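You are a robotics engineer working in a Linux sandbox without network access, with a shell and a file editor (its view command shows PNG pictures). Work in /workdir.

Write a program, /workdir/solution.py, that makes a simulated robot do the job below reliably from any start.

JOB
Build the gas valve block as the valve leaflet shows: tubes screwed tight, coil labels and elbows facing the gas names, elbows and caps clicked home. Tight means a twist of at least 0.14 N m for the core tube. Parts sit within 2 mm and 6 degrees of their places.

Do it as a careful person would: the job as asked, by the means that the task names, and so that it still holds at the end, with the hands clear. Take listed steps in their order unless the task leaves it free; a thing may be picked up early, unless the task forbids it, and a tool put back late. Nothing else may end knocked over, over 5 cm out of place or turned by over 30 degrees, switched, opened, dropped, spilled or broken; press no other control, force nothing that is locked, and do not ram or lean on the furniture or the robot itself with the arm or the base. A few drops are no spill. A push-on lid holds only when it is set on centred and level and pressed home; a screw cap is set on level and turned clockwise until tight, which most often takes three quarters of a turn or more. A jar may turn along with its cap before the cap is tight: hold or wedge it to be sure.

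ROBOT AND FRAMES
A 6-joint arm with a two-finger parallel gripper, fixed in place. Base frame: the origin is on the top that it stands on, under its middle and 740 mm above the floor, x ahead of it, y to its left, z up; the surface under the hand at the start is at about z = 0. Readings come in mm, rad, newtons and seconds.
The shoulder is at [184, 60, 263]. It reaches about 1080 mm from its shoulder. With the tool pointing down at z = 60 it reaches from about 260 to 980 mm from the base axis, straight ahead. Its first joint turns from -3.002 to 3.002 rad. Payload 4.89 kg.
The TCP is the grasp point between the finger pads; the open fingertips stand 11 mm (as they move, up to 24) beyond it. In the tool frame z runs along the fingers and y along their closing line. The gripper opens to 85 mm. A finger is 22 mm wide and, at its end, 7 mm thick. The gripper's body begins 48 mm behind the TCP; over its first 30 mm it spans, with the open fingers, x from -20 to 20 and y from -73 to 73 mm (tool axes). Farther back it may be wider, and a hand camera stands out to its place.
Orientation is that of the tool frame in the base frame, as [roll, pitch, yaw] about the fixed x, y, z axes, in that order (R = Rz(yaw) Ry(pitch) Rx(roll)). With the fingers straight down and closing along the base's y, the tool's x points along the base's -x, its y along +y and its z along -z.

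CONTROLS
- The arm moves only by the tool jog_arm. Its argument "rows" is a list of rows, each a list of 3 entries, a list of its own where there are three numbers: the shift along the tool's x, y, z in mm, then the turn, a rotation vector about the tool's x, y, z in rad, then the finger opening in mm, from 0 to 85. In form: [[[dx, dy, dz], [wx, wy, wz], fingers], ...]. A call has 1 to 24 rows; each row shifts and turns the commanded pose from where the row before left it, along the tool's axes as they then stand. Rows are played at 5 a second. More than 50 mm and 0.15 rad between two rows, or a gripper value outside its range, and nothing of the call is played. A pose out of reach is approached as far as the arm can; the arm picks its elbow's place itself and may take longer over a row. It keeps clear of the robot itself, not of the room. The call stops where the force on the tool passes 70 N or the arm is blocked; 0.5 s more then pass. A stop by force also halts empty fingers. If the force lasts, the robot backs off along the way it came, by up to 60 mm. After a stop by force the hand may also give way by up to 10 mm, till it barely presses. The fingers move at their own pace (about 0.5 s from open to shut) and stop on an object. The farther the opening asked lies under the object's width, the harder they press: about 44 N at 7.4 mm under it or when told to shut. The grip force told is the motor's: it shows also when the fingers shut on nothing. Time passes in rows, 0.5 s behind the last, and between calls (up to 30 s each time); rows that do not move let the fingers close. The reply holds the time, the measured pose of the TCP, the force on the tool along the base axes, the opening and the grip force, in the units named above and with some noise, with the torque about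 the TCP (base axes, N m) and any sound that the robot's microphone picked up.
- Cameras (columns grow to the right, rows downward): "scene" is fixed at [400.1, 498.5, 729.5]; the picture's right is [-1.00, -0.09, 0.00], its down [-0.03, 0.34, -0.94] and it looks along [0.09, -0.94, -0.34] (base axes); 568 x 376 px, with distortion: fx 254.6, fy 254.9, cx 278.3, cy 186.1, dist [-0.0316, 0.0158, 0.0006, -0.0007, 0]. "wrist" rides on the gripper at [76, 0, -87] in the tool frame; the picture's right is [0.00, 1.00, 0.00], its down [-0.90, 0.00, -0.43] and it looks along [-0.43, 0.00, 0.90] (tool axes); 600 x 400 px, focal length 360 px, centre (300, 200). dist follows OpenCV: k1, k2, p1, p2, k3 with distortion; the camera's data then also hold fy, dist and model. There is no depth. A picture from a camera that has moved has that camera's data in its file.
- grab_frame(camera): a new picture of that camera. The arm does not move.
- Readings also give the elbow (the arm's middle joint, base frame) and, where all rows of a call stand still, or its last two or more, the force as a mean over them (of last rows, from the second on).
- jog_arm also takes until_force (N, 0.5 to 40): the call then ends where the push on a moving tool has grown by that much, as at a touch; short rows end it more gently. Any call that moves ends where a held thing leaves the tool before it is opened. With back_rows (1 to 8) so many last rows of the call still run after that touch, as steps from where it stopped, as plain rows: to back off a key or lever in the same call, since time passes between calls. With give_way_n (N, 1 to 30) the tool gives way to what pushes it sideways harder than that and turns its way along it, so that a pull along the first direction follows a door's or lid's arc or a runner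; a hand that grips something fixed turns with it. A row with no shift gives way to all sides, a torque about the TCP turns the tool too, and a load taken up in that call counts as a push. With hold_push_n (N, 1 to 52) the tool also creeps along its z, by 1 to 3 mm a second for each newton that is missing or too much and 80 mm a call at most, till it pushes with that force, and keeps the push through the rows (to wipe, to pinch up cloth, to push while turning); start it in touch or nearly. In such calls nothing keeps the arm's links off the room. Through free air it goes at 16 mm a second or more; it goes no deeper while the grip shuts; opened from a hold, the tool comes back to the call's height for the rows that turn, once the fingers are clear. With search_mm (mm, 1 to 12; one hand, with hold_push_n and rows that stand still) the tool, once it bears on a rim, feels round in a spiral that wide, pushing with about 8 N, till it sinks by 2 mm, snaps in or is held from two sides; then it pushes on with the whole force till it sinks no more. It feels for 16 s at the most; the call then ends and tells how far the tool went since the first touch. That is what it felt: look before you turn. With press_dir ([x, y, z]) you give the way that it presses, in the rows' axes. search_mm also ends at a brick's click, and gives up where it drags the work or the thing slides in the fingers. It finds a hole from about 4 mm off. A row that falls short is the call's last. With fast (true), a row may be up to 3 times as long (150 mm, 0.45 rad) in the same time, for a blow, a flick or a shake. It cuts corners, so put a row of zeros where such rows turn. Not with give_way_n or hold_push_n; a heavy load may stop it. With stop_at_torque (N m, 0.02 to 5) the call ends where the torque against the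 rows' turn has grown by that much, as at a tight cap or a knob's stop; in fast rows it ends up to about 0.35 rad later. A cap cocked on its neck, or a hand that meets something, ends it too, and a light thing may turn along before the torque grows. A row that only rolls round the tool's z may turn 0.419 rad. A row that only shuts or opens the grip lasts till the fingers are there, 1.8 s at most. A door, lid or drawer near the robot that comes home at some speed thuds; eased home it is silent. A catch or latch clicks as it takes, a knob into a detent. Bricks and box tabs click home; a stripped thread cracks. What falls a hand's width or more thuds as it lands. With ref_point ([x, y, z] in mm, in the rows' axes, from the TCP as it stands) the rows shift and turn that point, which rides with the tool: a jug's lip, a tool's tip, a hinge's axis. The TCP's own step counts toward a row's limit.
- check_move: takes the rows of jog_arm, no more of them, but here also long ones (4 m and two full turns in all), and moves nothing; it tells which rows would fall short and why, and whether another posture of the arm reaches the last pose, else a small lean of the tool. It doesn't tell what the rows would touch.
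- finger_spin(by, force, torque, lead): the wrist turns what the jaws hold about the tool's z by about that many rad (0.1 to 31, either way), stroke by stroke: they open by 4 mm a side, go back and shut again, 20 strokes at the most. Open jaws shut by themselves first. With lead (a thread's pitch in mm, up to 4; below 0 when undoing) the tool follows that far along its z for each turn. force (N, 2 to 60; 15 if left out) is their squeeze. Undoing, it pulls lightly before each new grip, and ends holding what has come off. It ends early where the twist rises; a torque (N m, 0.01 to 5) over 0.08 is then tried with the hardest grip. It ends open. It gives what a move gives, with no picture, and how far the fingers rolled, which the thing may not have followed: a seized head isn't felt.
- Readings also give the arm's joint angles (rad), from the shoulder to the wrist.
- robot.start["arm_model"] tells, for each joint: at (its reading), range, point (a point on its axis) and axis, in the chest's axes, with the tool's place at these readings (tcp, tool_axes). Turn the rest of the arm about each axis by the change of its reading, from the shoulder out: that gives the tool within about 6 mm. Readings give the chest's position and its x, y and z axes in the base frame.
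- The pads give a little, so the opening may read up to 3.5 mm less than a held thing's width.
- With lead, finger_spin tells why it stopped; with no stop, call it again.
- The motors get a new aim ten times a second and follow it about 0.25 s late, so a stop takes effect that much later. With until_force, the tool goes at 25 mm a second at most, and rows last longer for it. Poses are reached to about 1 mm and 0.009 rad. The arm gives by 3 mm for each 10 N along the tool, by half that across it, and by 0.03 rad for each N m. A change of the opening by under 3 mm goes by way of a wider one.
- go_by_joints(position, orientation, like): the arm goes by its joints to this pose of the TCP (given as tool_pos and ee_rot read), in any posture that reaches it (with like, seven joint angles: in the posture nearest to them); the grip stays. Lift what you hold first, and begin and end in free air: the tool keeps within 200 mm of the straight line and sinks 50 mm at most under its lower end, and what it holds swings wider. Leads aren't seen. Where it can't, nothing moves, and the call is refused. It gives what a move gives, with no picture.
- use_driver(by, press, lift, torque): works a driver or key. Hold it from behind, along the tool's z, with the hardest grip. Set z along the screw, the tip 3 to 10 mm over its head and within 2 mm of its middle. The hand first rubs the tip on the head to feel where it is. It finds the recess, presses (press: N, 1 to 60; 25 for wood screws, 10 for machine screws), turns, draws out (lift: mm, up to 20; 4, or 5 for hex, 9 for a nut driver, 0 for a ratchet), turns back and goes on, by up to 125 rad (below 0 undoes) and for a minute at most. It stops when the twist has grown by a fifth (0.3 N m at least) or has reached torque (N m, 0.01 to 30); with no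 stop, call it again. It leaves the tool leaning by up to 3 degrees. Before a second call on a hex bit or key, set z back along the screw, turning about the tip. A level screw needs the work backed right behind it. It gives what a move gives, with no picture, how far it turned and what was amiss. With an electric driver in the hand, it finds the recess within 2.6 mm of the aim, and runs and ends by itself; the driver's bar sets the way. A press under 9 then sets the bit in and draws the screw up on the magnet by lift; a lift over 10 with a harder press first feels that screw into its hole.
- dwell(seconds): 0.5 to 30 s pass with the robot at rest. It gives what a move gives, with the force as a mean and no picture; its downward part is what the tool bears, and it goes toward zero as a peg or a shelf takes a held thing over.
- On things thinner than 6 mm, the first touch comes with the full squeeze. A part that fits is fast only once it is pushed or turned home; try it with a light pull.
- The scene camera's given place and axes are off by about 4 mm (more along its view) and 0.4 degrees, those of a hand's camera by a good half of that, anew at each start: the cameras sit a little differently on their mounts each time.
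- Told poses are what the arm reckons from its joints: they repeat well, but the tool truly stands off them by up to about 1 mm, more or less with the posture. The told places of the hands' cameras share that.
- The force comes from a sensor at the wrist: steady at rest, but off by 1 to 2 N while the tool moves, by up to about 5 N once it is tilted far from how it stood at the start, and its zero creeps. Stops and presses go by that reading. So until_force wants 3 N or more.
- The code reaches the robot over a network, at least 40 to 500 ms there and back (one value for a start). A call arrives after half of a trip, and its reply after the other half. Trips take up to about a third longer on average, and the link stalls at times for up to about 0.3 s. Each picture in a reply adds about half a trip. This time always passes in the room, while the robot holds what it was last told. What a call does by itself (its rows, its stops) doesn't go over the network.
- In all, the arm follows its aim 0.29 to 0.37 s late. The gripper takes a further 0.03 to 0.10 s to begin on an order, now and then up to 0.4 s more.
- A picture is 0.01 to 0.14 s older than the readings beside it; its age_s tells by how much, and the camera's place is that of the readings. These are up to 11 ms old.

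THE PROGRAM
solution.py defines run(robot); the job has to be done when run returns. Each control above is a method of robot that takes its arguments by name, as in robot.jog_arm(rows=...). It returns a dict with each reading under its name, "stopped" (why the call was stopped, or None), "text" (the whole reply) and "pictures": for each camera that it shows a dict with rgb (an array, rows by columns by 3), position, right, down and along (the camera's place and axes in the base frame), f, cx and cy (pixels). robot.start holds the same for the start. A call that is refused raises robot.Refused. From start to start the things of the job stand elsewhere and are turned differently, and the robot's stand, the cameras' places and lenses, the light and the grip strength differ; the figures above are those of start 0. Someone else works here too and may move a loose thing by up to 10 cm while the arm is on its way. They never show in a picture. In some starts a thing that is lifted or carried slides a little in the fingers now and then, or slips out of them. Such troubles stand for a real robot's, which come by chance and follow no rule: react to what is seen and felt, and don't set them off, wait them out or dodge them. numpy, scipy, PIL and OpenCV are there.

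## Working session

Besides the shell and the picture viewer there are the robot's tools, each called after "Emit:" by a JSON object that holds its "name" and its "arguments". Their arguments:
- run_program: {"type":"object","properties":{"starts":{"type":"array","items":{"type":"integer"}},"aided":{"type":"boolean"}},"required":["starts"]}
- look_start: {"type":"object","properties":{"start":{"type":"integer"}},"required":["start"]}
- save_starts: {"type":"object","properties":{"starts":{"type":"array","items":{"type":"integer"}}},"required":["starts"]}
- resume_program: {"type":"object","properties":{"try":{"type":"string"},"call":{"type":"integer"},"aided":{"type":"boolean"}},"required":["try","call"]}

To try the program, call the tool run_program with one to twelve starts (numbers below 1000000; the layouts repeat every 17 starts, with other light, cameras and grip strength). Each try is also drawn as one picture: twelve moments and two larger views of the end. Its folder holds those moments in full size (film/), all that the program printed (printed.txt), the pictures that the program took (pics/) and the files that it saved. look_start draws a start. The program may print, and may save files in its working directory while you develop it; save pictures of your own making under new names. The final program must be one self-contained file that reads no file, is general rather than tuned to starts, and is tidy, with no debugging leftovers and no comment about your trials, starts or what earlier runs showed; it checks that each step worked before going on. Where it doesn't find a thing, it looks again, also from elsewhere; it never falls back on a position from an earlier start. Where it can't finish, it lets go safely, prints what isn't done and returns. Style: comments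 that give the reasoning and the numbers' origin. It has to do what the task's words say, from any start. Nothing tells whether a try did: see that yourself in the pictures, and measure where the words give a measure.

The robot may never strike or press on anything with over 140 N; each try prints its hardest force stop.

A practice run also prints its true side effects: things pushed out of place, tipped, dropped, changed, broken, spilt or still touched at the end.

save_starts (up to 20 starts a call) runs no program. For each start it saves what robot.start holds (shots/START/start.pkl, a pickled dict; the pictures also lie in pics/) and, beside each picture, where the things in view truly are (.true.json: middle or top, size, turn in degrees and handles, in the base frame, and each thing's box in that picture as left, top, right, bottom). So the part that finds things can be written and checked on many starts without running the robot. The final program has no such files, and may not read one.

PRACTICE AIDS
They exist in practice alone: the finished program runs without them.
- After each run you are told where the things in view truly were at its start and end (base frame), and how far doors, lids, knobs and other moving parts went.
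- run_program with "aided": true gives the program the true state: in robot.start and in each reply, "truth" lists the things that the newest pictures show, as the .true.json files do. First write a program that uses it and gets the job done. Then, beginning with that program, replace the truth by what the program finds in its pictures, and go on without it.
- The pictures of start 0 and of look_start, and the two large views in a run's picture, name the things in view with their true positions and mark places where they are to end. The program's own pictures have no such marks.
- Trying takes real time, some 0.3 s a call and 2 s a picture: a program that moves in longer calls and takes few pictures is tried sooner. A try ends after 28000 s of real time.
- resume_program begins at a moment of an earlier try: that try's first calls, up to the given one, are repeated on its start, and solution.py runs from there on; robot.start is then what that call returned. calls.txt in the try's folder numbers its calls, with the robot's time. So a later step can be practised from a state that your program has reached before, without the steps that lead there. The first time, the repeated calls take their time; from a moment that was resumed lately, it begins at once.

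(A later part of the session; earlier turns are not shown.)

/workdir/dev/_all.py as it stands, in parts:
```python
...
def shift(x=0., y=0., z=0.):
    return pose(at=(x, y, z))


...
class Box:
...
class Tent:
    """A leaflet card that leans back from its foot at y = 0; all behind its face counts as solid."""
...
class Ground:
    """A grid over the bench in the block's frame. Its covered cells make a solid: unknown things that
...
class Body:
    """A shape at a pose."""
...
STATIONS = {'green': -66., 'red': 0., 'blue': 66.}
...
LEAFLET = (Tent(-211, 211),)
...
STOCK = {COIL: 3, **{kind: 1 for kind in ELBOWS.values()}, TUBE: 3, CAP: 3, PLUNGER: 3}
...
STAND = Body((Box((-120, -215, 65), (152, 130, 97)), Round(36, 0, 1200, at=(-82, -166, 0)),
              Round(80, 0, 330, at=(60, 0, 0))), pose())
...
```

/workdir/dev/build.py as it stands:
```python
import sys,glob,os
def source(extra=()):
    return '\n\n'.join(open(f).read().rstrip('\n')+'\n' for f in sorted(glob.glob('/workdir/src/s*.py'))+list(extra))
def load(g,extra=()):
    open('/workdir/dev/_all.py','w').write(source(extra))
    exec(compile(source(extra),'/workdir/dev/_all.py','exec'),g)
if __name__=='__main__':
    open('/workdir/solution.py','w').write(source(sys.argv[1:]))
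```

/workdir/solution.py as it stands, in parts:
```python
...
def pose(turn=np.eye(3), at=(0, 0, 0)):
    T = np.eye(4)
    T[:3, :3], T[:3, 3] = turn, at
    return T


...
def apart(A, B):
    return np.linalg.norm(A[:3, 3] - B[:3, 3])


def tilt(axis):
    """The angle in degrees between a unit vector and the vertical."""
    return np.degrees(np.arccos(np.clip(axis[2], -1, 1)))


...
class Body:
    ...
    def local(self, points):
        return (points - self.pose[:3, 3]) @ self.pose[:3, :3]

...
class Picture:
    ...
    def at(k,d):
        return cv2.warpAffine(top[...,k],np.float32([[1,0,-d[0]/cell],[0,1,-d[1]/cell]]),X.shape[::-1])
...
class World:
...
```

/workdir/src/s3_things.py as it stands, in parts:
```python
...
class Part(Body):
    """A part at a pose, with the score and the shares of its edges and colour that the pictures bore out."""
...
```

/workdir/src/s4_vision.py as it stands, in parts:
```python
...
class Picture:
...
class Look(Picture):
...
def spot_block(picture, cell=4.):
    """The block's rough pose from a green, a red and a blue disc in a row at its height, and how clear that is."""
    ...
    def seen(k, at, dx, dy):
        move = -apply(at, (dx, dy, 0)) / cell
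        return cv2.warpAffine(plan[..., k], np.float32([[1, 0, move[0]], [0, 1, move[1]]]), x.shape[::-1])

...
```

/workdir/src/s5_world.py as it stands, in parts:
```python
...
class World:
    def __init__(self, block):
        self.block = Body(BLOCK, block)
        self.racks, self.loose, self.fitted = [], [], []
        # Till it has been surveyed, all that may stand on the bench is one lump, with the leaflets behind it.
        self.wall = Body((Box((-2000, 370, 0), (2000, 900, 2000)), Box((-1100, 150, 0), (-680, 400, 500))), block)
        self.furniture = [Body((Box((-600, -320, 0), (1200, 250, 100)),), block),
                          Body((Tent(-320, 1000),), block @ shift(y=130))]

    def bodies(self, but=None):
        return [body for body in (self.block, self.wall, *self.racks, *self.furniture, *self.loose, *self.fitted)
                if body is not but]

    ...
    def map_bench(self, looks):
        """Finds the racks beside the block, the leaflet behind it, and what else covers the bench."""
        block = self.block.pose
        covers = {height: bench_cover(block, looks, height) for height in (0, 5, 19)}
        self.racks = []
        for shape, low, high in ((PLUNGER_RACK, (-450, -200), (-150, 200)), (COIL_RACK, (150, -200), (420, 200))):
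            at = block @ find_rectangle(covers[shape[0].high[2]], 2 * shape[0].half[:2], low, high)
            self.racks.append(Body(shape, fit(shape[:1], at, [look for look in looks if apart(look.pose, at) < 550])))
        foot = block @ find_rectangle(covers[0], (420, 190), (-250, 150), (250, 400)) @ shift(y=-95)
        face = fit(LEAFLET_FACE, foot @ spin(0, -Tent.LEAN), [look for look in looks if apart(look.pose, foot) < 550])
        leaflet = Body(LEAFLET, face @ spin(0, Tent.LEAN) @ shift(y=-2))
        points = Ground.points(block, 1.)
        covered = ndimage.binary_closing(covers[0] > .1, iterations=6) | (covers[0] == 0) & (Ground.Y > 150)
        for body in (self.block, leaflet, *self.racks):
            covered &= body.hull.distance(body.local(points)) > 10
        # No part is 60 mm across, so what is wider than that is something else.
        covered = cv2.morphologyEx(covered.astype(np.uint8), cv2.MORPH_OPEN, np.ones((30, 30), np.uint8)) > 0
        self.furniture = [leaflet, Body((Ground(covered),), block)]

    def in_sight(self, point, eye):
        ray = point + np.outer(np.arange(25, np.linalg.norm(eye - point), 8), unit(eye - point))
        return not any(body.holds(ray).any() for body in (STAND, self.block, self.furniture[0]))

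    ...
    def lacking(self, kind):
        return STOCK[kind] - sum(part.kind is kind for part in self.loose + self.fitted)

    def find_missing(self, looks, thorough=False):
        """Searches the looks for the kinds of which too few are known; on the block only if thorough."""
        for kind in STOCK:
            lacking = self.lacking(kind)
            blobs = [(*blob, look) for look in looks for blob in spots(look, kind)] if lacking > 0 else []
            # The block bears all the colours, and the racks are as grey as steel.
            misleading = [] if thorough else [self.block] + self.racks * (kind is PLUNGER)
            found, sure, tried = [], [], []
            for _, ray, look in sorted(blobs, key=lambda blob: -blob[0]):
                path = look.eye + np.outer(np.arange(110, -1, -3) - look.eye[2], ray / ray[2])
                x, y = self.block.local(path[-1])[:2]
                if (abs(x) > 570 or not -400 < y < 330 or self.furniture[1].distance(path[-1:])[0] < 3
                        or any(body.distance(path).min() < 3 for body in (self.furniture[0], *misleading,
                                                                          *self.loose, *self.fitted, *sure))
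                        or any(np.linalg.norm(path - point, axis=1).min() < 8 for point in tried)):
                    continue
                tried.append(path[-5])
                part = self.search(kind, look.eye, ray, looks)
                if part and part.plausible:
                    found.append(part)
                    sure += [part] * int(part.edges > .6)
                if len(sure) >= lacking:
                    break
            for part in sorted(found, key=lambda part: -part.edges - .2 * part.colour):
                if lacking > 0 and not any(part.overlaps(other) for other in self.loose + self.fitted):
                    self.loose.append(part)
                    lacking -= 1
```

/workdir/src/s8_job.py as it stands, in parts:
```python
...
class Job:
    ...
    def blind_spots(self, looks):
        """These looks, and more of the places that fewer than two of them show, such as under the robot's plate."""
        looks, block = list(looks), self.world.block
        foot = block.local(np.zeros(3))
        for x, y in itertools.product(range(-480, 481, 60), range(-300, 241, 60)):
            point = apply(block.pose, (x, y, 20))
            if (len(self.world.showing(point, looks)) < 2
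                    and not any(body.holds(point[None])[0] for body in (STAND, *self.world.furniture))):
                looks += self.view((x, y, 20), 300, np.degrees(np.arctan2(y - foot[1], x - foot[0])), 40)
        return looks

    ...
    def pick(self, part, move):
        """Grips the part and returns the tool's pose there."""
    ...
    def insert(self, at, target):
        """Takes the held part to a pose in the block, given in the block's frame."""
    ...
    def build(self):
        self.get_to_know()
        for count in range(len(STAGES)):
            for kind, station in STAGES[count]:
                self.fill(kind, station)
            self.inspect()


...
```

```bash
cd /workdir && cat > dev/trace.py <<'E'
# ---- dev only: tracing ----
import pickle, traceback, time, sys, os
np.set_printoptions(precision=1, suppress=True, linewidth=200, legacy='1.25')
_LOG = open('log.txt', 'w', buffering=1)
_S = {'n': 0, 'depth': 0, 'job': None, 'truth': [], 'pics': 0}
def log(*a): print('  ' * _S['depth'] + ' '.join(map(str, a)), file=_LOG)
_NAME = {'coil': 'valve coil', 'plunger': 'valve plunger', 'cap': 'coil cap', 'core tube': 'core tube', **{c + ' elbow': c + ' hose elbow' for c in STATIONS}}
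def _b(p):
    w = _S['job'].world if _S['job'] else None
    return (w.block.local(np.array(p, float)) if w else np.array(p, float)).round(1)
def _err(kind, at):
    c = [x for x in _S['truth'] or [] if x['name'] == _NAME[kind.name]]
    if not c: return ''
    m = Part(kind, at).middle
    x = min(c, key=lambda x: np.linalg.norm(m - x['centre']))
    yaw = (np.degrees(np.arctan2(at[1, 0], at[0, 0])) - x['yaw'] + 180) % 360 - 180
    return f"[err {m - x['centre']} tilt {tilt(at[:3, 2]):.0f}/{x['tilt']}" + ('' if kind.is_round else f' yaw {yaw:.0f}') + ']'
def _d(v):
    if isinstance(v, Part): return f'<{v.kind.name} {_b(v.pose[:3, 3])} t{tilt(v.pose[:3, 2]):.0f}>'
    if isinstance(v, Kind): return v.name
    if isinstance(v, Move): return f'<move c{v.cost:.1f} w{v.width:.0f} o{v.opening:.0f} lean {tilt(-v.pick[:3, 2]):.0f}/{tilt(-v.place[:3, 2]):.0f}>'
    if isinstance(v, Target): return f'<target {_b(v.poses[0][:3, 3])}>'
    if isinstance(v, np.ndarray): return str(_b(v[:3, 3])) if v.shape == (4, 4) else str(v)
    if isinstance(v, (list, tuple)): return f'[{len(v)}]' if len(v) > 3 or any(not np.isscalar(u) for u in v) else str(v)
    if isinstance(v, (Look, Picture)): return 'look'
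    if isinstance(v, float): return f'{v:.1f}'
    return str(v)[:40]
class _Proxy:
    def __init__(s, robot): s._r = robot; s.start = robot.start; s.Refused = robot.Refused
    def __getattr__(s, name):
        f = getattr(s._r, name)
        def call(**kw):
            _S['n'] += 1
            try: r = f(**kw)
            except s.Refused as e:
                log(f"#{_S['n']} {name} REFUSED {e}"); raise
            if name == 'grab_frame':
                _S['truth'] = r.get('truth'); job = _S['job']
                p = dict(r['pictures'][kw['camera']]); p.update(tool=job.arm.tool, width=job.arm.width, truth=r.get('truth'), n=_S['n'],
                    held=job.arm.held and (job.arm.held.kind.name, job.arm.held.pose), wood=job.wood, correction=job.correction,
                    block=job.world and job.world.block.pose,
                    parts=job.world and [(q.kind.name, q.pose, q in job.world.fitted) for q in job.world.loose + job.world.fitted])
                os.makedirs('fr', exist_ok=True); pickle.dump(p, open(f"fr/{_S['n']:04d}.pkl", 'wb'))
                log(f"#{_S['n']} grab {kw['camera']}")
            elif name == 'check_move':
                if 'would fall short' in r: log(f"#{_S['n']} check SHORT", r['text'][:150])
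            else:
                o = {k: v for k, v in kw.items() if k != 'rows'}
                log(f"#{_S['n']} t{r['t']:.0f} {name[:3]} {len(kw.get('rows', []))} {o or ''} -> {_b(r['tool_pos'])} F{np.array(r['force'])} w{r['width']}", r['stopped'] or '', r.get('heard') or '')
            return r
        return call
def _trace(cls, name):
    f = getattr(cls, name)
    def g(self, *a, **k):
        log(f'> {name}', *map(_d, a), *[f'{n}={_d(v)}' for n, v in k.items()]); _S['depth'] += 1
        try:
            r = f(self, *a, **k)
            if r is not None and name not in ('view', 'survey'): log('=', _d(r), _err(r.kind, r.pose) if isinstance(r, Part) else '')
            return r
        except Mishap as e:
            log('! MISHAP', e); raise
        finally: _S['depth'] -= 1
    setattr(cls, name, g)
for _n, _f in list(vars(Job).items()):
    if callable(_f) and _n not in ('__init__', 'frame', 'look', 'travel', 'view'): _trace(Job, _n)
_init = Job.__init__
def _ji(s, robot): _S['job'] = s; _init(s, robot)
Job.__init__ = _ji
_settle = World.settle
def _recheck_wrap(f):
    def g(self, looks, parts, *a, **k):
        parts = list(parts); before = [p.pose for p in parts]; seen = {}
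        def st(self, kind, at, looks, but=None):
            r = _settle(self, kind, at, looks, but); seen[id(but)] = r; return r
        World.settle = st
        try: r = f(self, looks, parts, *a, **k)
        finally: World.settle = _settle
        for p, b in zip(parts, before):
            q = seen.get(id(p))
            if q and (len(parts) < 6 or p not in self.loose): log('recheck', _d(q), f'moved {apart(b, q.pose):.1f} e{q.edges:.2f} c{q.colour:.2f}', _err(q.kind, q.pose), '' if p in self.loose else 'GONE')
        return r
    return g
World.recheck = _recheck_wrap(World.recheck)
def _fm_wrap(f):
    def g(self, *a, **k):
        old = list(self.loose); t = time.process_time(); f(self, *a, **k)
        for q in self.loose:
            if q not in old: log('found', _d(q), f'e{q.edges:.2f} c{q.colour:.2f}', _err(q.kind, q.pose) if len(old) else '')
        log('lacking', {k.name: self.lacking(k) for k in STOCK if self.lacking(k)}, f'cpu {time.process_time() - t:.0f}')
    return g
World.find_missing = _fm_wrap(World.find_missing)
_rate = rate
def rate(kind, at, looks, *a, **k):
    r = _rate(kind, at, looks, *a, **k)
    if sys._getframe(1).f_code.co_name.startswith('sight'): log('rate', kind.name, _b(at[:3, 3]), f'{r[0][0]:.0f} e{r[1][0]:.2f} c{r[2][0]:.2f}', _err(kind, at))
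    return r
_matched = matched
def matched(shape, at, look, *a, **k):
    r = _matched(shape, at, look, *a, **k)
    if sys._getframe(1).f_code.co_name.startswith('sight'): log('matched', f'{r:.2f}', _b(at[:3, 3]))
    return r
_print = print
_run = run
def run(robot):
    try: _run(_Proxy(robot))
    except Exception:
        s = traceback.format_exc(); log(s); _print(s[-600:])
    _print('calls', _S['n'], 'cpu', round(time.process_time()))
E
python dev/build.py dev/trace.py && python -c "import ast;ast.parse(open('solution.py').read())"
```

```text
(no output)
```

Emit:
{"name": "run_program", "arguments": {"starts": [106,101], "aided": true}}

```text
start 106: the program ran to its end; ended at 18 s after 12 calls; force stops 0; side effects: none; picture: runs/013_start106/film.png
truly, at the start (base frame, mm): valve plunger middle [415.0, 588.0, 20.0], turned -66.0 degrees; valve coil middle [228.0, 353.0, 22.0], turned 22.0 degrees; valve plunger middle [150.0, 866.0, 20.0], turned -147.0 degrees; valve coil middle [173.0, 596.0, 17.0], turned -36.0 degrees; valve plunger middle [405.0, 534.0, 20.0], turned -110.0 degrees; valve coil middle [451.0, 276.0, 17.0], turned -159.0 degrees; core tube middle [255.0, 899.0, 30.0], turned -93.0 degrees; coil cap middle [336.0, 164.0, 6.0], turned -12.0 degrees; green hose elbow middle [391.0, 681.0, 8.0], turned 148.0 degrees; core tube middle [158.0, 716.0, 30.0], turned -97.0 degrees; coil cap middle [238.0, 189.0, 6.0], turned 112.0 degrees; red hose elbow middle [160.0, 936.0, 8.0], turned 70.0 degrees; core tube middle [414.0, 886.0, 30.0], turned -123.0 degrees; coil cap middle [394.0, 465.0, 6.0], turned 49.0 degrees; gas manifold middle [290.0, 550.0, 22.0], turned -90.0 degrees; coil rack middle [290.0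, 315.0, 8.0], turned -90.0 degrees
truly, at the end (base frame, mm): valve plunger middle [415.0, 588.0, 20.0], turned -66.0 degrees; valve coil middle [228.0, 353.0, 22.0], turned 22.0 degrees; valve plunger middle [150.0, 866.0, 20.0], turned -147.0 degrees; valve coil middle [173.0, 596.0, 17.0], turned -36.0 degrees; valve plunger middle [405.0, 534.0, 20.0], turned -110.0 degrees; valve coil middle [451.0, 276.0, 17.0], turned -159.0 degrees; core tube middle [255.0, 899.0, 30.0], turned -93.0 degrees; coil cap middle [336.0, 164.0, 6.0], turned -12.0 degrees; green hose elbow middle [391.0, 681.0, 8.0], turned 148.0 degrees; core tube middle [158.0, 716.0, 30.0], turned -97.0 degrees; coil cap middle [238.0, 189.0, 6.0], turned 112.0 degrees; red hose elbow middle [160.0, 936.0, 8.0], turned 70.0 degrees; core tube middle [414.0, 886.0, 30.0], turned -123.0 degrees; coil cap middle [394.0, 465.0, 6.0], turned 49.0 degrees; blue hose elbow middle [162.0, 770.0, 9.0], turned 40.0 degrees
Stopped: the valve block was not found.
Not done: plunger (green), plunger (red), plunger (blue), core tube (green), core tube (red), core tube (blue), green elbow (green), red elbow (red), blue elbow (blue), coil (green), coil (red), coil (blue), cap (green), cap (red), cap (blue)
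calls 12 cpu 13

start 101: the program ran to its end; ended at 19 s after 12 calls; force stops 0; side effects: none; picture: runs/013_start101/film.png
truly, at the start (base frame, mm): valve plunger middle [433.0, -498.0, 20.0], turned 6.0 degrees; valve coil middle [368.0, -520.0, 17.0], turned -116.0 degrees; valve plunger middle [342.0, -562.0, 20.0], turned 23.0 degrees; valve coil middle [105.0, -318.0, 20.0], turned -180.0 degrees; valve plunger middle [98.0, -603.0, 20.0], turned -146.0 degrees; valve coil middle [-8.0, -501.0, 17.0], turned 66.0 degrees; core tube middle [429.0, -888.0, 30.0], turned 47.0 degrees; coil cap middle [186.0, -315.0, 6.0], turned 1.0 degrees; green hose elbow middle [541.0, -689.0, 16.0], turned -50.0 degrees; core tube middle [235.0, -741.0, 30.0], turned -28.0 degrees; coil cap middle [-131.0, -380.0, 6.0], turned 82.0 degrees; red hose elbow middle [226.0, -897.0, 8.0], turned -45.0 degrees; core tube middle [205.0, -674.0, 30.0], turned -78.0 degrees; coil cap middle [16.0, -303.0, 11.0], turned -124.0 degrees; blue hose elbow middle [509.0, -816.0, 9.0], turned -158.0 degrees; valve leaflet middle [14.0, -728.0, 133.0], turned 135.0 degrees
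truly, at the end (base frame, mm): valve plunger middle [433.0, -498.0, 20.0], turned 6.0 degrees; valve coil middle [368.0, -520.0, 17.0], turned -116.0 degrees; valve plunger middle [342.0, -562.0, 20.0], turned 23.0 degrees; valve coil middle [105.0, -318.0, 20.0], turned -180.0 degrees; valve plunger middle [98.0, -603.0, 20.0], turned -146.0 degrees; valve coil middle [-8.0, -501.0, 17.0], turned 66.0 degrees; core tube middle [429.0, -888.0, 30.0], turned 47.0 degrees; coil cap middle [186.0, -315.0, 6.0], turned 1.0 degrees; green hose elbow middle [541.0, -689.0, 16.0], turned -50.0 degrees; core tube middle [235.0, -741.0, 30.0], turned -28.0 degrees; coil cap middle [-131.0, -380.0, 6.0], turned 82.0 degrees; red hose elbow middle [226.0, -897.0, 8.0], turned -45.0 degrees; core tube middle [205.0, -674.0, 30.0], turned -78.0 degrees; coil cap middle [16.0, -303.0, 11.0], turned -124.0 degrees; blue hose elbow middle [509.0, -816.0, 9.0], turned -158.0 degrees; valve leaflet middle [14.0, -728.0, 133.0], turned 135.0 degrees
Stopped: the valve block was not found.
Not done: plunger (green), plunger (red), plunger (blue), core tube (green), core tube (red), core tube (blue), green elbow (green), red elbow (red), blue elbow (blue), coil (green), coil (red), coil (blue), cap (green), cap (red), cap (blue)
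calls 12 cpu 13
```

```bash
cd /workdir && cat runs/013_start106/log.txt; cat > /tmp/a.py <<'E'
import sys; sys.path.insert(0,'dev')
import build,pickle,glob
build.load(globals())
for r in ('013_start106','013_start101'):
  for f in sorted(glob.glob(f'runs/{r}/fr/*.pkl')):
    p=pickle.load(open(f,'rb')); s,B=spot_block(Picture(p)); print(f,round(s,3),B[:3,3])
E
python /tmp/a.py
```

```text
> build
  > get_to_know
    > find_block
      #1 t2 jog 4  -> [174.6 432.8 359.9] F[ 1.  -0.3 -0.4] w85.1  
      #2 grab scene
      #3 grab wrist
      #4 t6 jog 5  -> [ 122.  -124.8  449.8] F[0.9 0.1 0.2] w85.1  
      #5 grab scene
      #6 grab wrist
      #7 t11 jog 8  -> [ 128.1 -368.   450.3] F[ 1.1  0.4 -0.2] w85.1  
      #8 grab scene
      #9 grab wrist
      #10 t16 jog 13  -> [ 166.2 -184.6  450. ] F[ 0.7  0.2 -0.4] w85.1  
      #11 grab scene
      #12 grab wrist
      ! MISHAP the valve block was not found
    ! MISHAP the valve block was not found
  ! MISHAP the valve block was not found
runs/013_start106/fr/0002.pkl 0.151 [281.98659819 580.76778893   0.        ]
runs/013_start106/fr/0003.pkl 0.303 [293.8794817  549.70037381   0.        ]
runs/013_start106/fr/0005.pkl 0.151 [281.98659819 580.76778893   0.        ]
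runs/013_start106/fr/0006.pkl 0.294 [293.8794817  549.70037381   0.        ]
runs/013_start106/fr/0008.pkl 0.148 [281.98659819 580.76778893   0.        ]
runs/013_start106/fr/0009.pkl 0.331 [289.98659819 555.23221107   0.        ]
runs/013_start106/fr/0011.pkl 0.15 [281.98659819 580.76778893   0.        ]
runs/013_start106/fr/0012.pkl 0.299 [293.8794817  549.70037381   0.        ]
runs/013_start101/fr/0002.pkl 0.273 [ 224.71751585 -559.82547561    0.        ]
runs/013_start101/fr/0003.pkl 0.282 [ 212.71751585 -555.82547561    0.        ]
runs/013_start101/fr/0005.pkl 0.274 [ 224.71751585 -559.82547561    0.        ]
runs/013_start101/fr/0006.pkl 0.301 [ 212.71751585 -555.82547561    0.        ]
runs/013_start101/fr/0008.pkl 0.276 [ 224.71751585 -559.82547561    0.        ]
runs/013_start101/fr/0009.pkl 0.206 [ 219.65081384 -562.72087334    0.        ]
runs/013_start101/fr/0011.pkl 0.271 [ 224.71751585 -559.82547561    0.        ]
runs/013_start101/fr/0012.pkl 0.291 [ 211.65081384 -558.72087334    0.        ]
```

```bash
cd /workdir && python - <<'E'
import re
p='src/s5_world.py'; s=open(p).read()
s=s.replace('''        self.furniture = [Body((Box((-600, -320, 0), (1200, 250, 100)),), block),
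                          Body((Tent(-320, 1000),), block @ shift(y=130))]
''','''        self.clutter = Body((Box((-600, -320, 0), (1200, 250, 100)),), block)
        self.leaflet = Body((Tent(-320, 1000),), block @ shift(y=130))
''')
s=s.replace("*self.racks, *self.furniture, *self.loose","self.leaflet, self.clutter, *self.racks, *self.loose").replace("(self.block, self.wall, self.leaflet","(self.block, self.wall, self.leaflet")
s=s.replace("        leaflet = Body(LEAFLET, face","        self.leaflet = Body(LEAFLET, face").replace("(self.block, leaflet, *self.racks)","(self.block, self.leaflet, *self.racks)")
s=s.replace("self.furniture = [leaflet, Body((Ground(covered),), block)]","self.clutter = Body((Ground(covered),), block)")
s=s.replace("self.furniture[0]","self.leaflet").replace("self.furniture[1]","self.clutter")
open(p,'w').write(s)
p='src/s8_job.py'; s=open(p).read()
s=s.replace("(STAND, *self.world.furniture)","(STAND, self.world.leaflet, self.world.clutter)")
open(p,'w').write(s)
E
grep -n furniture src/*.py dev/*.py; sed -n 1,40p dev/t10.py;  python dev/build.py dev/trace.py
```

```text
dev/_all.py:755:        self.furniture = [Body((Box((-600, -320, 0), (1200, 250, 100)),), block),
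dev/_all.py:759:        return [body for body in (self.block, self.wall, *self.racks, *self.furniture, *self.loose, *self.fitted)
dev/_all.py:789:        self.furniture = [leaflet, Body((Ground(covered),), block)]
dev/_all.py:793:        return not any(body.holds(ray).any() for body in (STAND, self.block, self.furniture[0]))
dev/_all.py:879:                if (abs(x) > 570 or not -400 < y < 330 or self.furniture[1].distance(path[-1:])[0] < 3
dev/_all.py:880:                        or any(body.distance(path).min() < 3 for body in (self.furniture[0], *misleading,
dev/_all.py:1489:                    and not any(body.holds(point[None])[0] for body in (STAND, *self.world.furniture))):
dev/t15.py:5:    print((Bi@p.pose).round(2)[:3]); print('leaflet',(Bi@w.furniture[0].pose).round(2)[:2],'robot',Bi[:3,3],[(x.kind.name,apply(Bi,x.middle)) for x in w.loose if x is not p and apart(x.pose,p.pose)<120],[apply(Bi,r.pose[:3,3]) for r in w.racks])
dev/t15.py:16:        print(skew,widths[k],round(tilt(-T[:3,2])),(Bi@T)[:3,2],q[2].round(2),[round(min(w.furniture[0].distance(np.linspace(a,b,8)))-r) for a,b,r in links[2:]],round(w.furniture[0].distance(apply(T,hand_balls(40)[0])).min()),[why(w,w.bodies(p),T@shift(z=-b),widths[k]+8)[:4] for b in (0,30,60)],why(w,w.bodies(p),shift(z=55)@T,widths[k]))
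dev/t7.py:16:    w.furniture=[Body(LEAFLET,B@shift(y=400))]
dev/t8.py:7:    B,L,T=prepared(n); w=World(B); w.furniture=[Body(LEAFLET,B@shift(y=400))]
dev/t9.py:6:    B,L,T=prepared(n); w=World(B); w.furniture=[Body(LEAFLET,B@shift(y=400))]
from t1 import *
np.set_printoptions(legacy='1.25')
def world_of(n):
    import os
    B,L,T=prepared(n); w=World(B); w.map_bench(L)
    K={k.name:k for k in STOCK}
    w.loose=[Part(K[a],P,1,1,1) for a,P in pickle.load(open(f'../v/loose{n}.pkl','rb'))]
    if n==108: w.loose.append(Part(PLUNGER,shift(154.5,-160),1,1,1))
    return w
if __name__=='__main__':
  for n in map(int,sys.argv[1:]):
    w=world_of(n); now=w.block.pose@view_pose((0,0,43),300,-90,25); out=[]; t0=time.time()
    for kinds in ([PLUNGER]*3,[TUBE]*3,list(ELBOWS.values()),[COIL]*3,[CAP]*3):
        for kind,st in zip(kinds,STATIONS):
          seat=seat_for(w,kind,st)
          for k in range(4):
            o=next(plans(w,kind,seat,now),None)
            if not o:
                p=[p for p in w.loose if p.kind is kind][0]; out.append(f'\n   NONE {kind.name} tilt {tilt(p.pose[:3,2]):.0f} {p.middle.round()} {apply(inverse(w.block.pose),p.middle).round()}\n'); break
            p,m,tg=o
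            r1=next(routes(w.bodies(),now,m.pick@shift(z=-HOVER),m.opening),None)
            held=Part(p.kind,inverse(m.pick)@p.pose); now=shift(z=tg.entry+15)@m.place
            sw=is_in(p,seat) and swivel(w,p,m)
            r2=sw or next(routes(w.bodies(p),m.way_out[-1]@m.pick,now,m.width,held),None); now=m.place@shift(z=-HOVER)
            p.pose=m.place@held.pose
            tag='' if tg is seat else f' PORT{np.degrees(turn_between(seat.poses[0],p.pose)[2]):.0f}' if tg.entry else ' BENCH'
            if m.cost>3.5 or tag or not(r1 and r2) or k: out.append(f"{p.kind.name[:4]}{tag} {m.cost:.1f} w{m.width:.0f}+{m.opening-m.width:.0f} l{tilt(-m.pick[:3,2]):.0f}/{tilt(-m.place[:3,2]):.0f}{' sw' if sw else ''}{' aside' if m.way_out[0][2,3]<20 else ''}{'' if r1 else ' NOROUTE1'}{'' if r2 else ' NOROUTE2'} |")
            if tg is seat: break
          w.loose.remove(p); w.fitted.append(Part(kind,seat.poses[0]@shift(z=-3*(kind is TUBE))))
    print(n,round(time.time()-t0),'s',*out,flush=True)
```

Emit:
{"name": "run_program", "arguments": {"starts": [106], "aided": true}}

```text
start 106: the program ran to its end; ended at 829 s after 275 calls; force stops 0; side effects: none; picture: runs/014_start106/film.png
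truly, at the start (base frame, mm): valve plunger middle [415.0, 588.0, 20.0], turned -66.0 degrees; valve coil middle [228.0, 353.0, 22.0], turned 22.0 degrees; valve plunger middle [150.0, 866.0, 20.0], turned -147.0 degrees; valve coil middle [173.0, 596.0, 17.0], turned -36.0 degrees; valve plunger middle [405.0, 534.0, 20.0], turned -110.0 degrees; valve coil middle [451.0, 276.0, 17.0], turned -159.0 degrees; core tube middle [255.0, 899.0, 30.0], turned -93.0 degrees; coil cap middle [336.0, 164.0, 6.0], turned -12.0 degrees; green hose elbow middle [391.0, 681.0, 8.0], turned 148.0 degrees; core tube middle [158.0, 716.0, 30.0], turned -97.0 degrees; coil cap middle [238.0, 189.0, 6.0], turned 112.0 degrees; red hose elbow middle [160.0, 936.0, 8.0], turned 70.0 degrees; core tube middle [414.0, 886.0, 30.0], turned -123.0 degrees; coil cap middle [394.0, 465.0, 6.0], turned 49.0 degrees; gas manifold middle [290.0, 550.0, 22.0], turned -90.0 degrees; coil rack middle [290.0, 315.0, 8.0], turned -90.0 degrees
truly, at the end (base frame, mm): valve coil middle [228.0, 353.0, 22.0], turned 22.0 degrees; valve coil middle [173.0, 596.0, 17.0], turned -36.0 degrees; valve coil middle [451.0, 276.0, 17.0], turned -159.0 degrees; core tube middle [307.0, 484.0, 67.0], turned -94.0 degrees; coil cap middle [336.0, 164.0, 6.0], turned -12.0 degrees; green hose elbow middle [257.0, 616.0, 46.0], turned -89.0 degrees; core tube middle [308.0, 616.0, 67.0], turned -104.0 degrees; coil cap middle [238.0, 189.0, 6.0], turned 112.0 degrees; red hose elbow middle [160.0, 936.0, 8.0], turned 70.0 degrees; core tube middle [307.0, 550.0, 67.0], turned -124.0 degrees; coil cap middle [394.0, 465.0, 6.0], turned 49.0 degrees; blue hose elbow middle [162.0, 770.0, 9.0], turned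 40.0 degrees; plunger rack middle [290.0, 785.0, 10.0], turned -90.0 degrees; gas manifold middle [289.0, 550.0, 22.0], turned -90.0 degrees; valve leaflet middle [560.0, 619.0, 133.0], turned -89.0 degrees; coil rack middle [290.0, 315.0, 8.0], turned -90.0 degrees
plunger, green station: amiss
plunger, red station: amiss
plunger, blue station: amiss
green elbow, green station: there is no clear way
green elbow, green station: no such part is in reach
green elbow, green station: no such part is in reach
green elbow, green station: no such part is in reach
green elbow, green station: no such part is in reach
green elbow, green station: no such part is in reach
green elbow, green station: no such part is in reach
green elbow, green station: no such part is in reach
green elbow, green station: no such part is in reach
green elbow, green station: no such part is in reach
Stopped: the green elbow of the green station could not be fitted.
Not done: green elbow (green), red elbow (red), blue elbow (blue), coil (green), coil (red), coil (blue), cap (green), cap (red), cap (blue)
calls 275 cpu 175
```

```bash
cd /workdir && wc -l runs/014_start106/log.txt && sed -n '/> hunt/,$p' runs/014_start106/log.txt | cut -c1-190 | sed 's/^ *//' | head -150
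```

```text
582 runs/014_start106/log.txt
> hunt [2]
found <coil [268.3 160.4  -0.1] t0> e0.77 c0.86 
found <coil [201.7 -58.2   4.9] t0> e0.71 c0.74 
found <coil [ -41.9 -117.9   -0.1] t0> e0.69 c0.78 
found <green elbow [-141.3   99.3    7.9] t90> e0.68 c0.87 
found <red elbow [-374.6 -128.7    7.9] t90> e0.67 c0.88 
found <blue elbow [-220.8 -127.    20.6] t37> e0.73 c0.81 
found <core tube [-349.1  -33.    -0.1] t0> e0.78 c0.76 
found <core tube [-165.9 -130.    -0.1] t0> e0.74 c0.75 
found <core tube [-336.1  126.    -0.1] t0> e0.72 c0.79 
found <cap [ 84.8 106.3  -0.1] t0> e0.93 c0.95 
found <cap [385.1  47.4  -0.1] t0> e0.92 c0.95 
found <cap [360.  -50.3  -0.1] t0> e0.93 c0.90 
found <plunger [-316.4 -137.8   -0.1] t0> e0.80 c0.38 
found <plunger [ 15.3 116.6  -0.1] t0> e0.79 c0.37 
found <plunger [-38.3 126.7  -0.1] t0> e0.77 c0.37 
lacking {} cpu 8
lacking {} cpu 0
> fill plunger green
> carry <plunger [-38.3 126.7  -0.1] t0> <move c3.1 w12 o28 lean 0/0> <target [-66.  20.  27.]> True
> pick <plunger [-38.3 126.7  -0.1] t0> <move c3.1 w12 o28 lean 0/0>
#72 t95 jog 12  -> [-37.9 126.5 105.8] F[0.4 0.5 0.5] w27.5  
#73 t96 jog 3  -> [-38.3 126.7 105.6] F[0.5 0.2 0.5] w27.5  
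#74 grab wrist
recheck <plunger [ 15.6 116.7  -0.1] t0> moved 0.3 e0.78 c0.24 [err [-1.3  0.1  0. ] tilt 0/0] 
recheck <plunger [-38.3 126.9  -0.1] t0> moved 0.2 e0.76 c0.33 [err [-1.1 -0.   0. ] tilt 0/0] 
#75 t98 jog 3  -> [-38.5 126.9 105.6] F[0.3 0.9 0.8] w27.5  
#76 t101 jog 3 {'until_force': 6.0} -> [-38.8 127.3  45.9] F[0.7 0.2 0.5] w27.5  
#77 t103 jog 2  -> [-38.7 127.3  45.8] F[0.6 0.4 0.7] w12.1  
= [-38.3 126.9  45.9] 
#78 t105 jog 6  -> [-38.7 126.9 100.8] F[ 0.4  0.3 -0.3] w12.1  
> insert [ 529.8 -352.8   26.9] <target [-66.  20.  27.]>
#80 t107 jog 5  -> [-66.7  19.9 103.1] F[1.5 0.2 0.1] w12.1  
#81 t108 jog 3  -> [-66.5  20.1 104.1] F[1.2 0.1 0. ] w12.1  
#82 grab wrist
> sight_held look
rate plunger [-65.9  19.1  58.2] 48 e0.66 c0.82 [err [-0.8 -0.   0.3] tilt 1/0]
= <plunger [-65.9  19.1  58.2] t1> [err [-0.8 -0.   0.3] tilt 1/0]
> sight_block look [1]
matched 0.95 [0.3 0.2 0. ]
#83 t110 jog 2  -> [-66.   21.   94.3] F[0.6 0.4 0.3] w12.1  
#84 t111 jog 3  -> [-66.1  20.9  94.3] F[ 0.9  0.6 -0.1] w12.1  
#85 t114 jog 9 {'until_force': 6.0} -> [-65.3  20.3  73.4] F[-0.1 -0.1  0.2] w12.1  
> let_go
#86 t115 jog 2  -> [-65.3  20.3  73.4] F[0.3 0.1 0.5] w20.5  
#87 t118 jog 4 {'until_force': 15} -> [-64.   20.4 132.9] F[1.2 0.7 0. ] w20.5  
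= <plunger [-65.4  19.7  27.5] t0> [err [ -0.2  -1.  -30.4] tilt 0/0]
#88 t120 jog 2  -> [-64.   20.4 133. ] F[ 1.   0.5 -0.6] w60.5  
#89 grab wrist
> sight_seated <plunger [-66.  20.  27.] t0> [1]
rate plunger [-66.   20.   27.7] 41 e0.71 c0.96 [err [-0.9 -0.5  0.8] tilt 0/0]
= True 
> fill plunger red
> carry <plunger [ 15.3 116.5  -0.1] t0> <move c3.1 w12 o28 lean 0/0> <target [ 0. 20. 27.]> True
> pick <plunger [ 15.3 116.5  -0.1] t0> <move c3.1 w12 o28 lean 0/0>
#91 t122 jog 3  -> [ 15.6 116.8 106.4] F[0.3 0.5 0. ] w27.5  
#92 t123 jog 3  -> [ 15.5 116.7 106.4] F[0.5 0.7 0.2] w27.5  
#93 grab wrist
recheck <cap [ 84.4 106.   -0.1] t0> moved 0.2 e0.84 c0.93 [err [-0.9  0.1  0.2] tilt 0/0] 
recheck <plunger [ 15.  116.5  -0.1] t0> moved 0.3 e0.78 c0.29 [err [-1.4  0.4  0. ] tilt 0/0] 
#94 t125 jog 4  -> [ 15.  115.9 105.7] F[0.4 0.5 0.1] w27.5  
#95 t128 jog 3 {'until_force': 6.0} -> [ 14.5 116.1  45.6] F[ 0.1 -0.5  0.1] w27.5  
#96 t130 jog 2  -> [ 14.5 116.1  45.5] F[ 0.9 -0.4  0.3] w11.7  
= [ 15.  116.5  45.9] 
#97 t132 jog 6  -> [ 14.7 115.8 100.3] F[ 0.8  0.4 -0.4] w11.7  
> insert [ 529.6 -287.    26.9] <target [ 0. 20. 27.]>
#99 t134 jog 5  -> [ -0.3  19.3 103.5] F[0.7 0.5 0.3] w11.7  
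#100 t136 jog 3  -> [ -0.3  20.7 103.3] F[ 1.5 -0.1 -0.4] w11.7  
#101 grab wrist
> sight_held look
rate plunger [ 0.4 19.6 57.7] 46 e0.65 c0.82 [err [-1.3 -0.6 -0.2] tilt 1/1]
= <plunger [ 0.4 19.6 57.7] t1> [err [-1.3 -0.6 -0.2] tilt 1/1]
> sight_block look [1]
matched 0.93 [ 0.3 -0.3  0. ]
#102 t137 jog 2  -> [ 0.1 21.9 93.9] F[ 0.3 -0.2 -0.1] w11.7  
#103 t138 jog 3  -> [-0.3 21.  93.8] F[ 0.2  0.4 -0.5] w11.7  
#104 t141 jog 9 {'until_force': 6.0} -> [-0.1 20.8 79.3] F[ 0.2 -0.3 -1.3] w11.7 stopped in row 9: the force on the tool changed by as much as was asked; the commanded pose now lies 
#105 t150 jog 3 {'hold_push_n': 10, 'search_mm': 3, 'press_dir': [-0.01699918117849873, 0.0015924227836828413, 0.9998542353908088]} -> [ 0.5 22.5 72.2] F[-2.   0.7  1. ] w11.7 stoppe
> let_go
#106 t151 jog 2  -> [ 0.4 22.4 72.2] F[ 0.4  0.7 -0.3] w19.6  
#107 t154 jog 4 {'until_force': 15} -> [  2.1  24.  131.8] F[ 1.   0.5 -0.7] w19.6  
= <plunger [ 0.1 20.7 26.7] t1> [err [ -0.2  -1.1 -31.3] tilt 1/1]
#108 t156 jog 2  -> [  1.8  23.5 131.8] F[ 0.1  0.3 -0.8] w59.6  
#109 grab wrist
> sight_seated <plunger [ 0. 20. 27.] t0> [1]
rate plunger [ 0. 20. 27.] 36 e0.64 c0.98 [err [-1.2 -0.8  0. ] tilt 0/0]
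= True 
> fill plunger blue
> carry <plunger [-316.9 -137.7   -0.1] t0> <move c3.1 w12 o28 lean 0/0> <target [66. 20. 27.]> True
> pick <plunger [-316.9 -137.7   -0.1] t0> <move c3.1 w12 o28 lean 0/0>
#111 t159 jog 9  -> [-316.4 -138.6  103.8] F[1.  0.  0.5] w27.5  
#112 t160 jog 3  -> [-317.6 -136.9  106.5] F[ 0.6 -0.6  0. ] w27.5  
#113 grab wrist
recheck <red elbow [-375.3 -128.3    7.9] t90> moved 0.3 e0.82 c0.91 [err [-1.  -0.3 -0. ] tilt 90/90 yaw 66] 
recheck <plunger [-317.2 -137.4   -0.1] t0> moved 0.4 e0.76 c0.35 [err [-0.5  0.4  0. ] tilt 0/0] 
#114 t162 jog 4  -> [-317.5 -137.2  105.5] F[ 0.3  0.7 -0.2] w27.5  
#115 t166 jog 3 {'until_force': 6.0} -> [-317.7 -138.3   46.1] F[0.4 0.3 0. ] w27.5  
#116 t167 jog 2  -> [-317.7 -138.3   46. ] F[0.3 0.3 0. ] w12.1  
= [-317.2 -137.4   45.9] 
#117 t169 jog 6  -> [-317.2 -137.6  100.6] F[ 0.7  0.2 -1.4] w12.1  
> insert [ 529.3 -220.7   26.9] <target [66. 20. 27.]>
#119 t173 jog 15  -> [ 66.6  18.  101.9] F[ 1.   0.  -0.1] w12.1  
#120 t175 jog 3  -> [ 65.5  20.  103.9] F[ 0.8  0.  -0.5] w12.1  
#121 grab wrist
> sight_held look
rate plunger [66.4 19.1 57.8] 53 e0.74 c0.82 [err [-1.  -1.  -0.1] tilt 0/0]
= <plunger [66.4 19.1 57.8] t0> [err [-1.  -1.  -0.1] tilt 0/0]
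> sight_block look [1]
matched 0.95 [-0.3  0.5  0. ]
#122 t176 jog 2  -> [65.2 20.9 94.2] F[0.1 0.4 0.3] w12.1  
#123 t178 jog 3  -> [65.2 20.8 94.1] F[0.1 0.4 0.3] w12.1  
#124 t180 jog 9 {'until_force': 6.0} -> [65.3 20.9 79.6] F[ 0.9 -0.3  0.1] w12.1 stopped in row 9: the force on the tool changed by as much as was asked; the commanded pose now lies 
#125 t189 jog 3 {'hold_push_n': 10, 'search_mm': 3, 'press_dir': [-0.011999712002073594, -0.0005926108845555368, 0.9999278252575067]} -> [65.9 22.  72.4] F[-1.9  0.9  0.9] w11.7 stop
> let_go
#126 t190 jog 2  -> [65.9 21.9 72.4] F[ 0.2  0.3 -0.4] w19.6  
#127 t194 jog 4 {'until_force': 15} -> [ 66.5  22.5 131.6] F[ 0.4  0.1 -1.1] w19.6  
= <plunger [66.3 20.3 26.3] t1> [err [  1.1  -0.9 -31.6] tilt 1/0]
#128 t195 jog 2  -> [ 66.5  22.7 132.6] F[ 0.8  0.1 -0.7] w59.6  
#129 grab wrist
> sight_seated <plunger [66. 20. 27.] t0> [1]
rate plunger [66.  20.  27.8] 39 e0.66 c0.96 [err [-0.7 -0.6  0.8] tilt 0/0]
= True 
> inspect
#131 t199 jog 12  -> [-20.9 -55.6 178.1] F[ 1.2 -0.2 -0.7] w59.6  
#132 t200 jog 3  -> [-19.6 -55.1 179. ] F[ 0.9  0.  -0.4] w85.1  
#133 grab wrist
#135 t203 jog 6  -> [ 20.1 -55.2 179. ] F[ 0.4  1.7 -0.6] w85.1  
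#136 t204 jog 3  -> [ 20.6 -55.4 178. ] F[ 0.5  0.6 -0.8] w85.1  
#137 grab wrist
> sight_seated <plunger [-66.   20.   27.7] t0> [2]
rate plunger [-66.   20.   27.2] 30 e0.46 c0.89 [err [-0.6 -0.6  0.3] tilt 0/0]
= False 
> sight_seated <plunger [ 0. 20. 27.] t0> [2]
rate plunger [ 0.  20.  27.2] 30 e0.47 c0.91 [err [-0.6 -0.6  0.3] tilt 0/0]
= False 
> sight_seated <plunger [66.  20.  27.8] t0> [2]
rate plunger [66.  20.  27.6] 28 e0.42 c0.86 [err [-0.7 -0.6  0.7] tilt 0/0]
= False 
> fill core tube green
> carry <core tube [-166.2 -130.5   -0.1] t0> <move c3.2 w17 o33 lean 0/0> <target [-66.  20.  40.]> True
> pick <core tube [-166.2 -130.5   -0.1] t0> <move c3.2 w17 o33 lean 0/0>
#139 t209 jog 5  -> [-165.6 -131.1  105.7] F[ 0.9 -0.7 -0.2] w33.2  
#140 t211 jog 3  -> [-166.4 -130.4  105.8] F[ 1.2  0.7 -0.6] w33.2  
#141 grab wrist
recheck <blue elbow [-221.2 -127.6   20.6] t37> moved 0.2 e0.75 c0.86 [err [-0.8 -0.9  0.8] tilt 37/37 yaw 1] 
recheck <core tube [-166.4 -130.3   -0.1] t0> moved 0.3 e0.79 c0.85 [err [-0.8 -0.1 -0. ] tilt 0/0] 
#142 t212 jog 3  -> [-166.4 -130.2  105.9] F[0.6 0.2 0.2] w33.2  
#143 t216 jog 3 {'until_force': 6.0} -> [-166.9 -130.1   46.2] F[0.8 0.2 0. ] w33.2  
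#144 t217 jog 2  -> [-166.9 -130.1   46.3] F[0.2 0.  0.9] w17.2  
= [-166.4 -130.3   45.9] 
```

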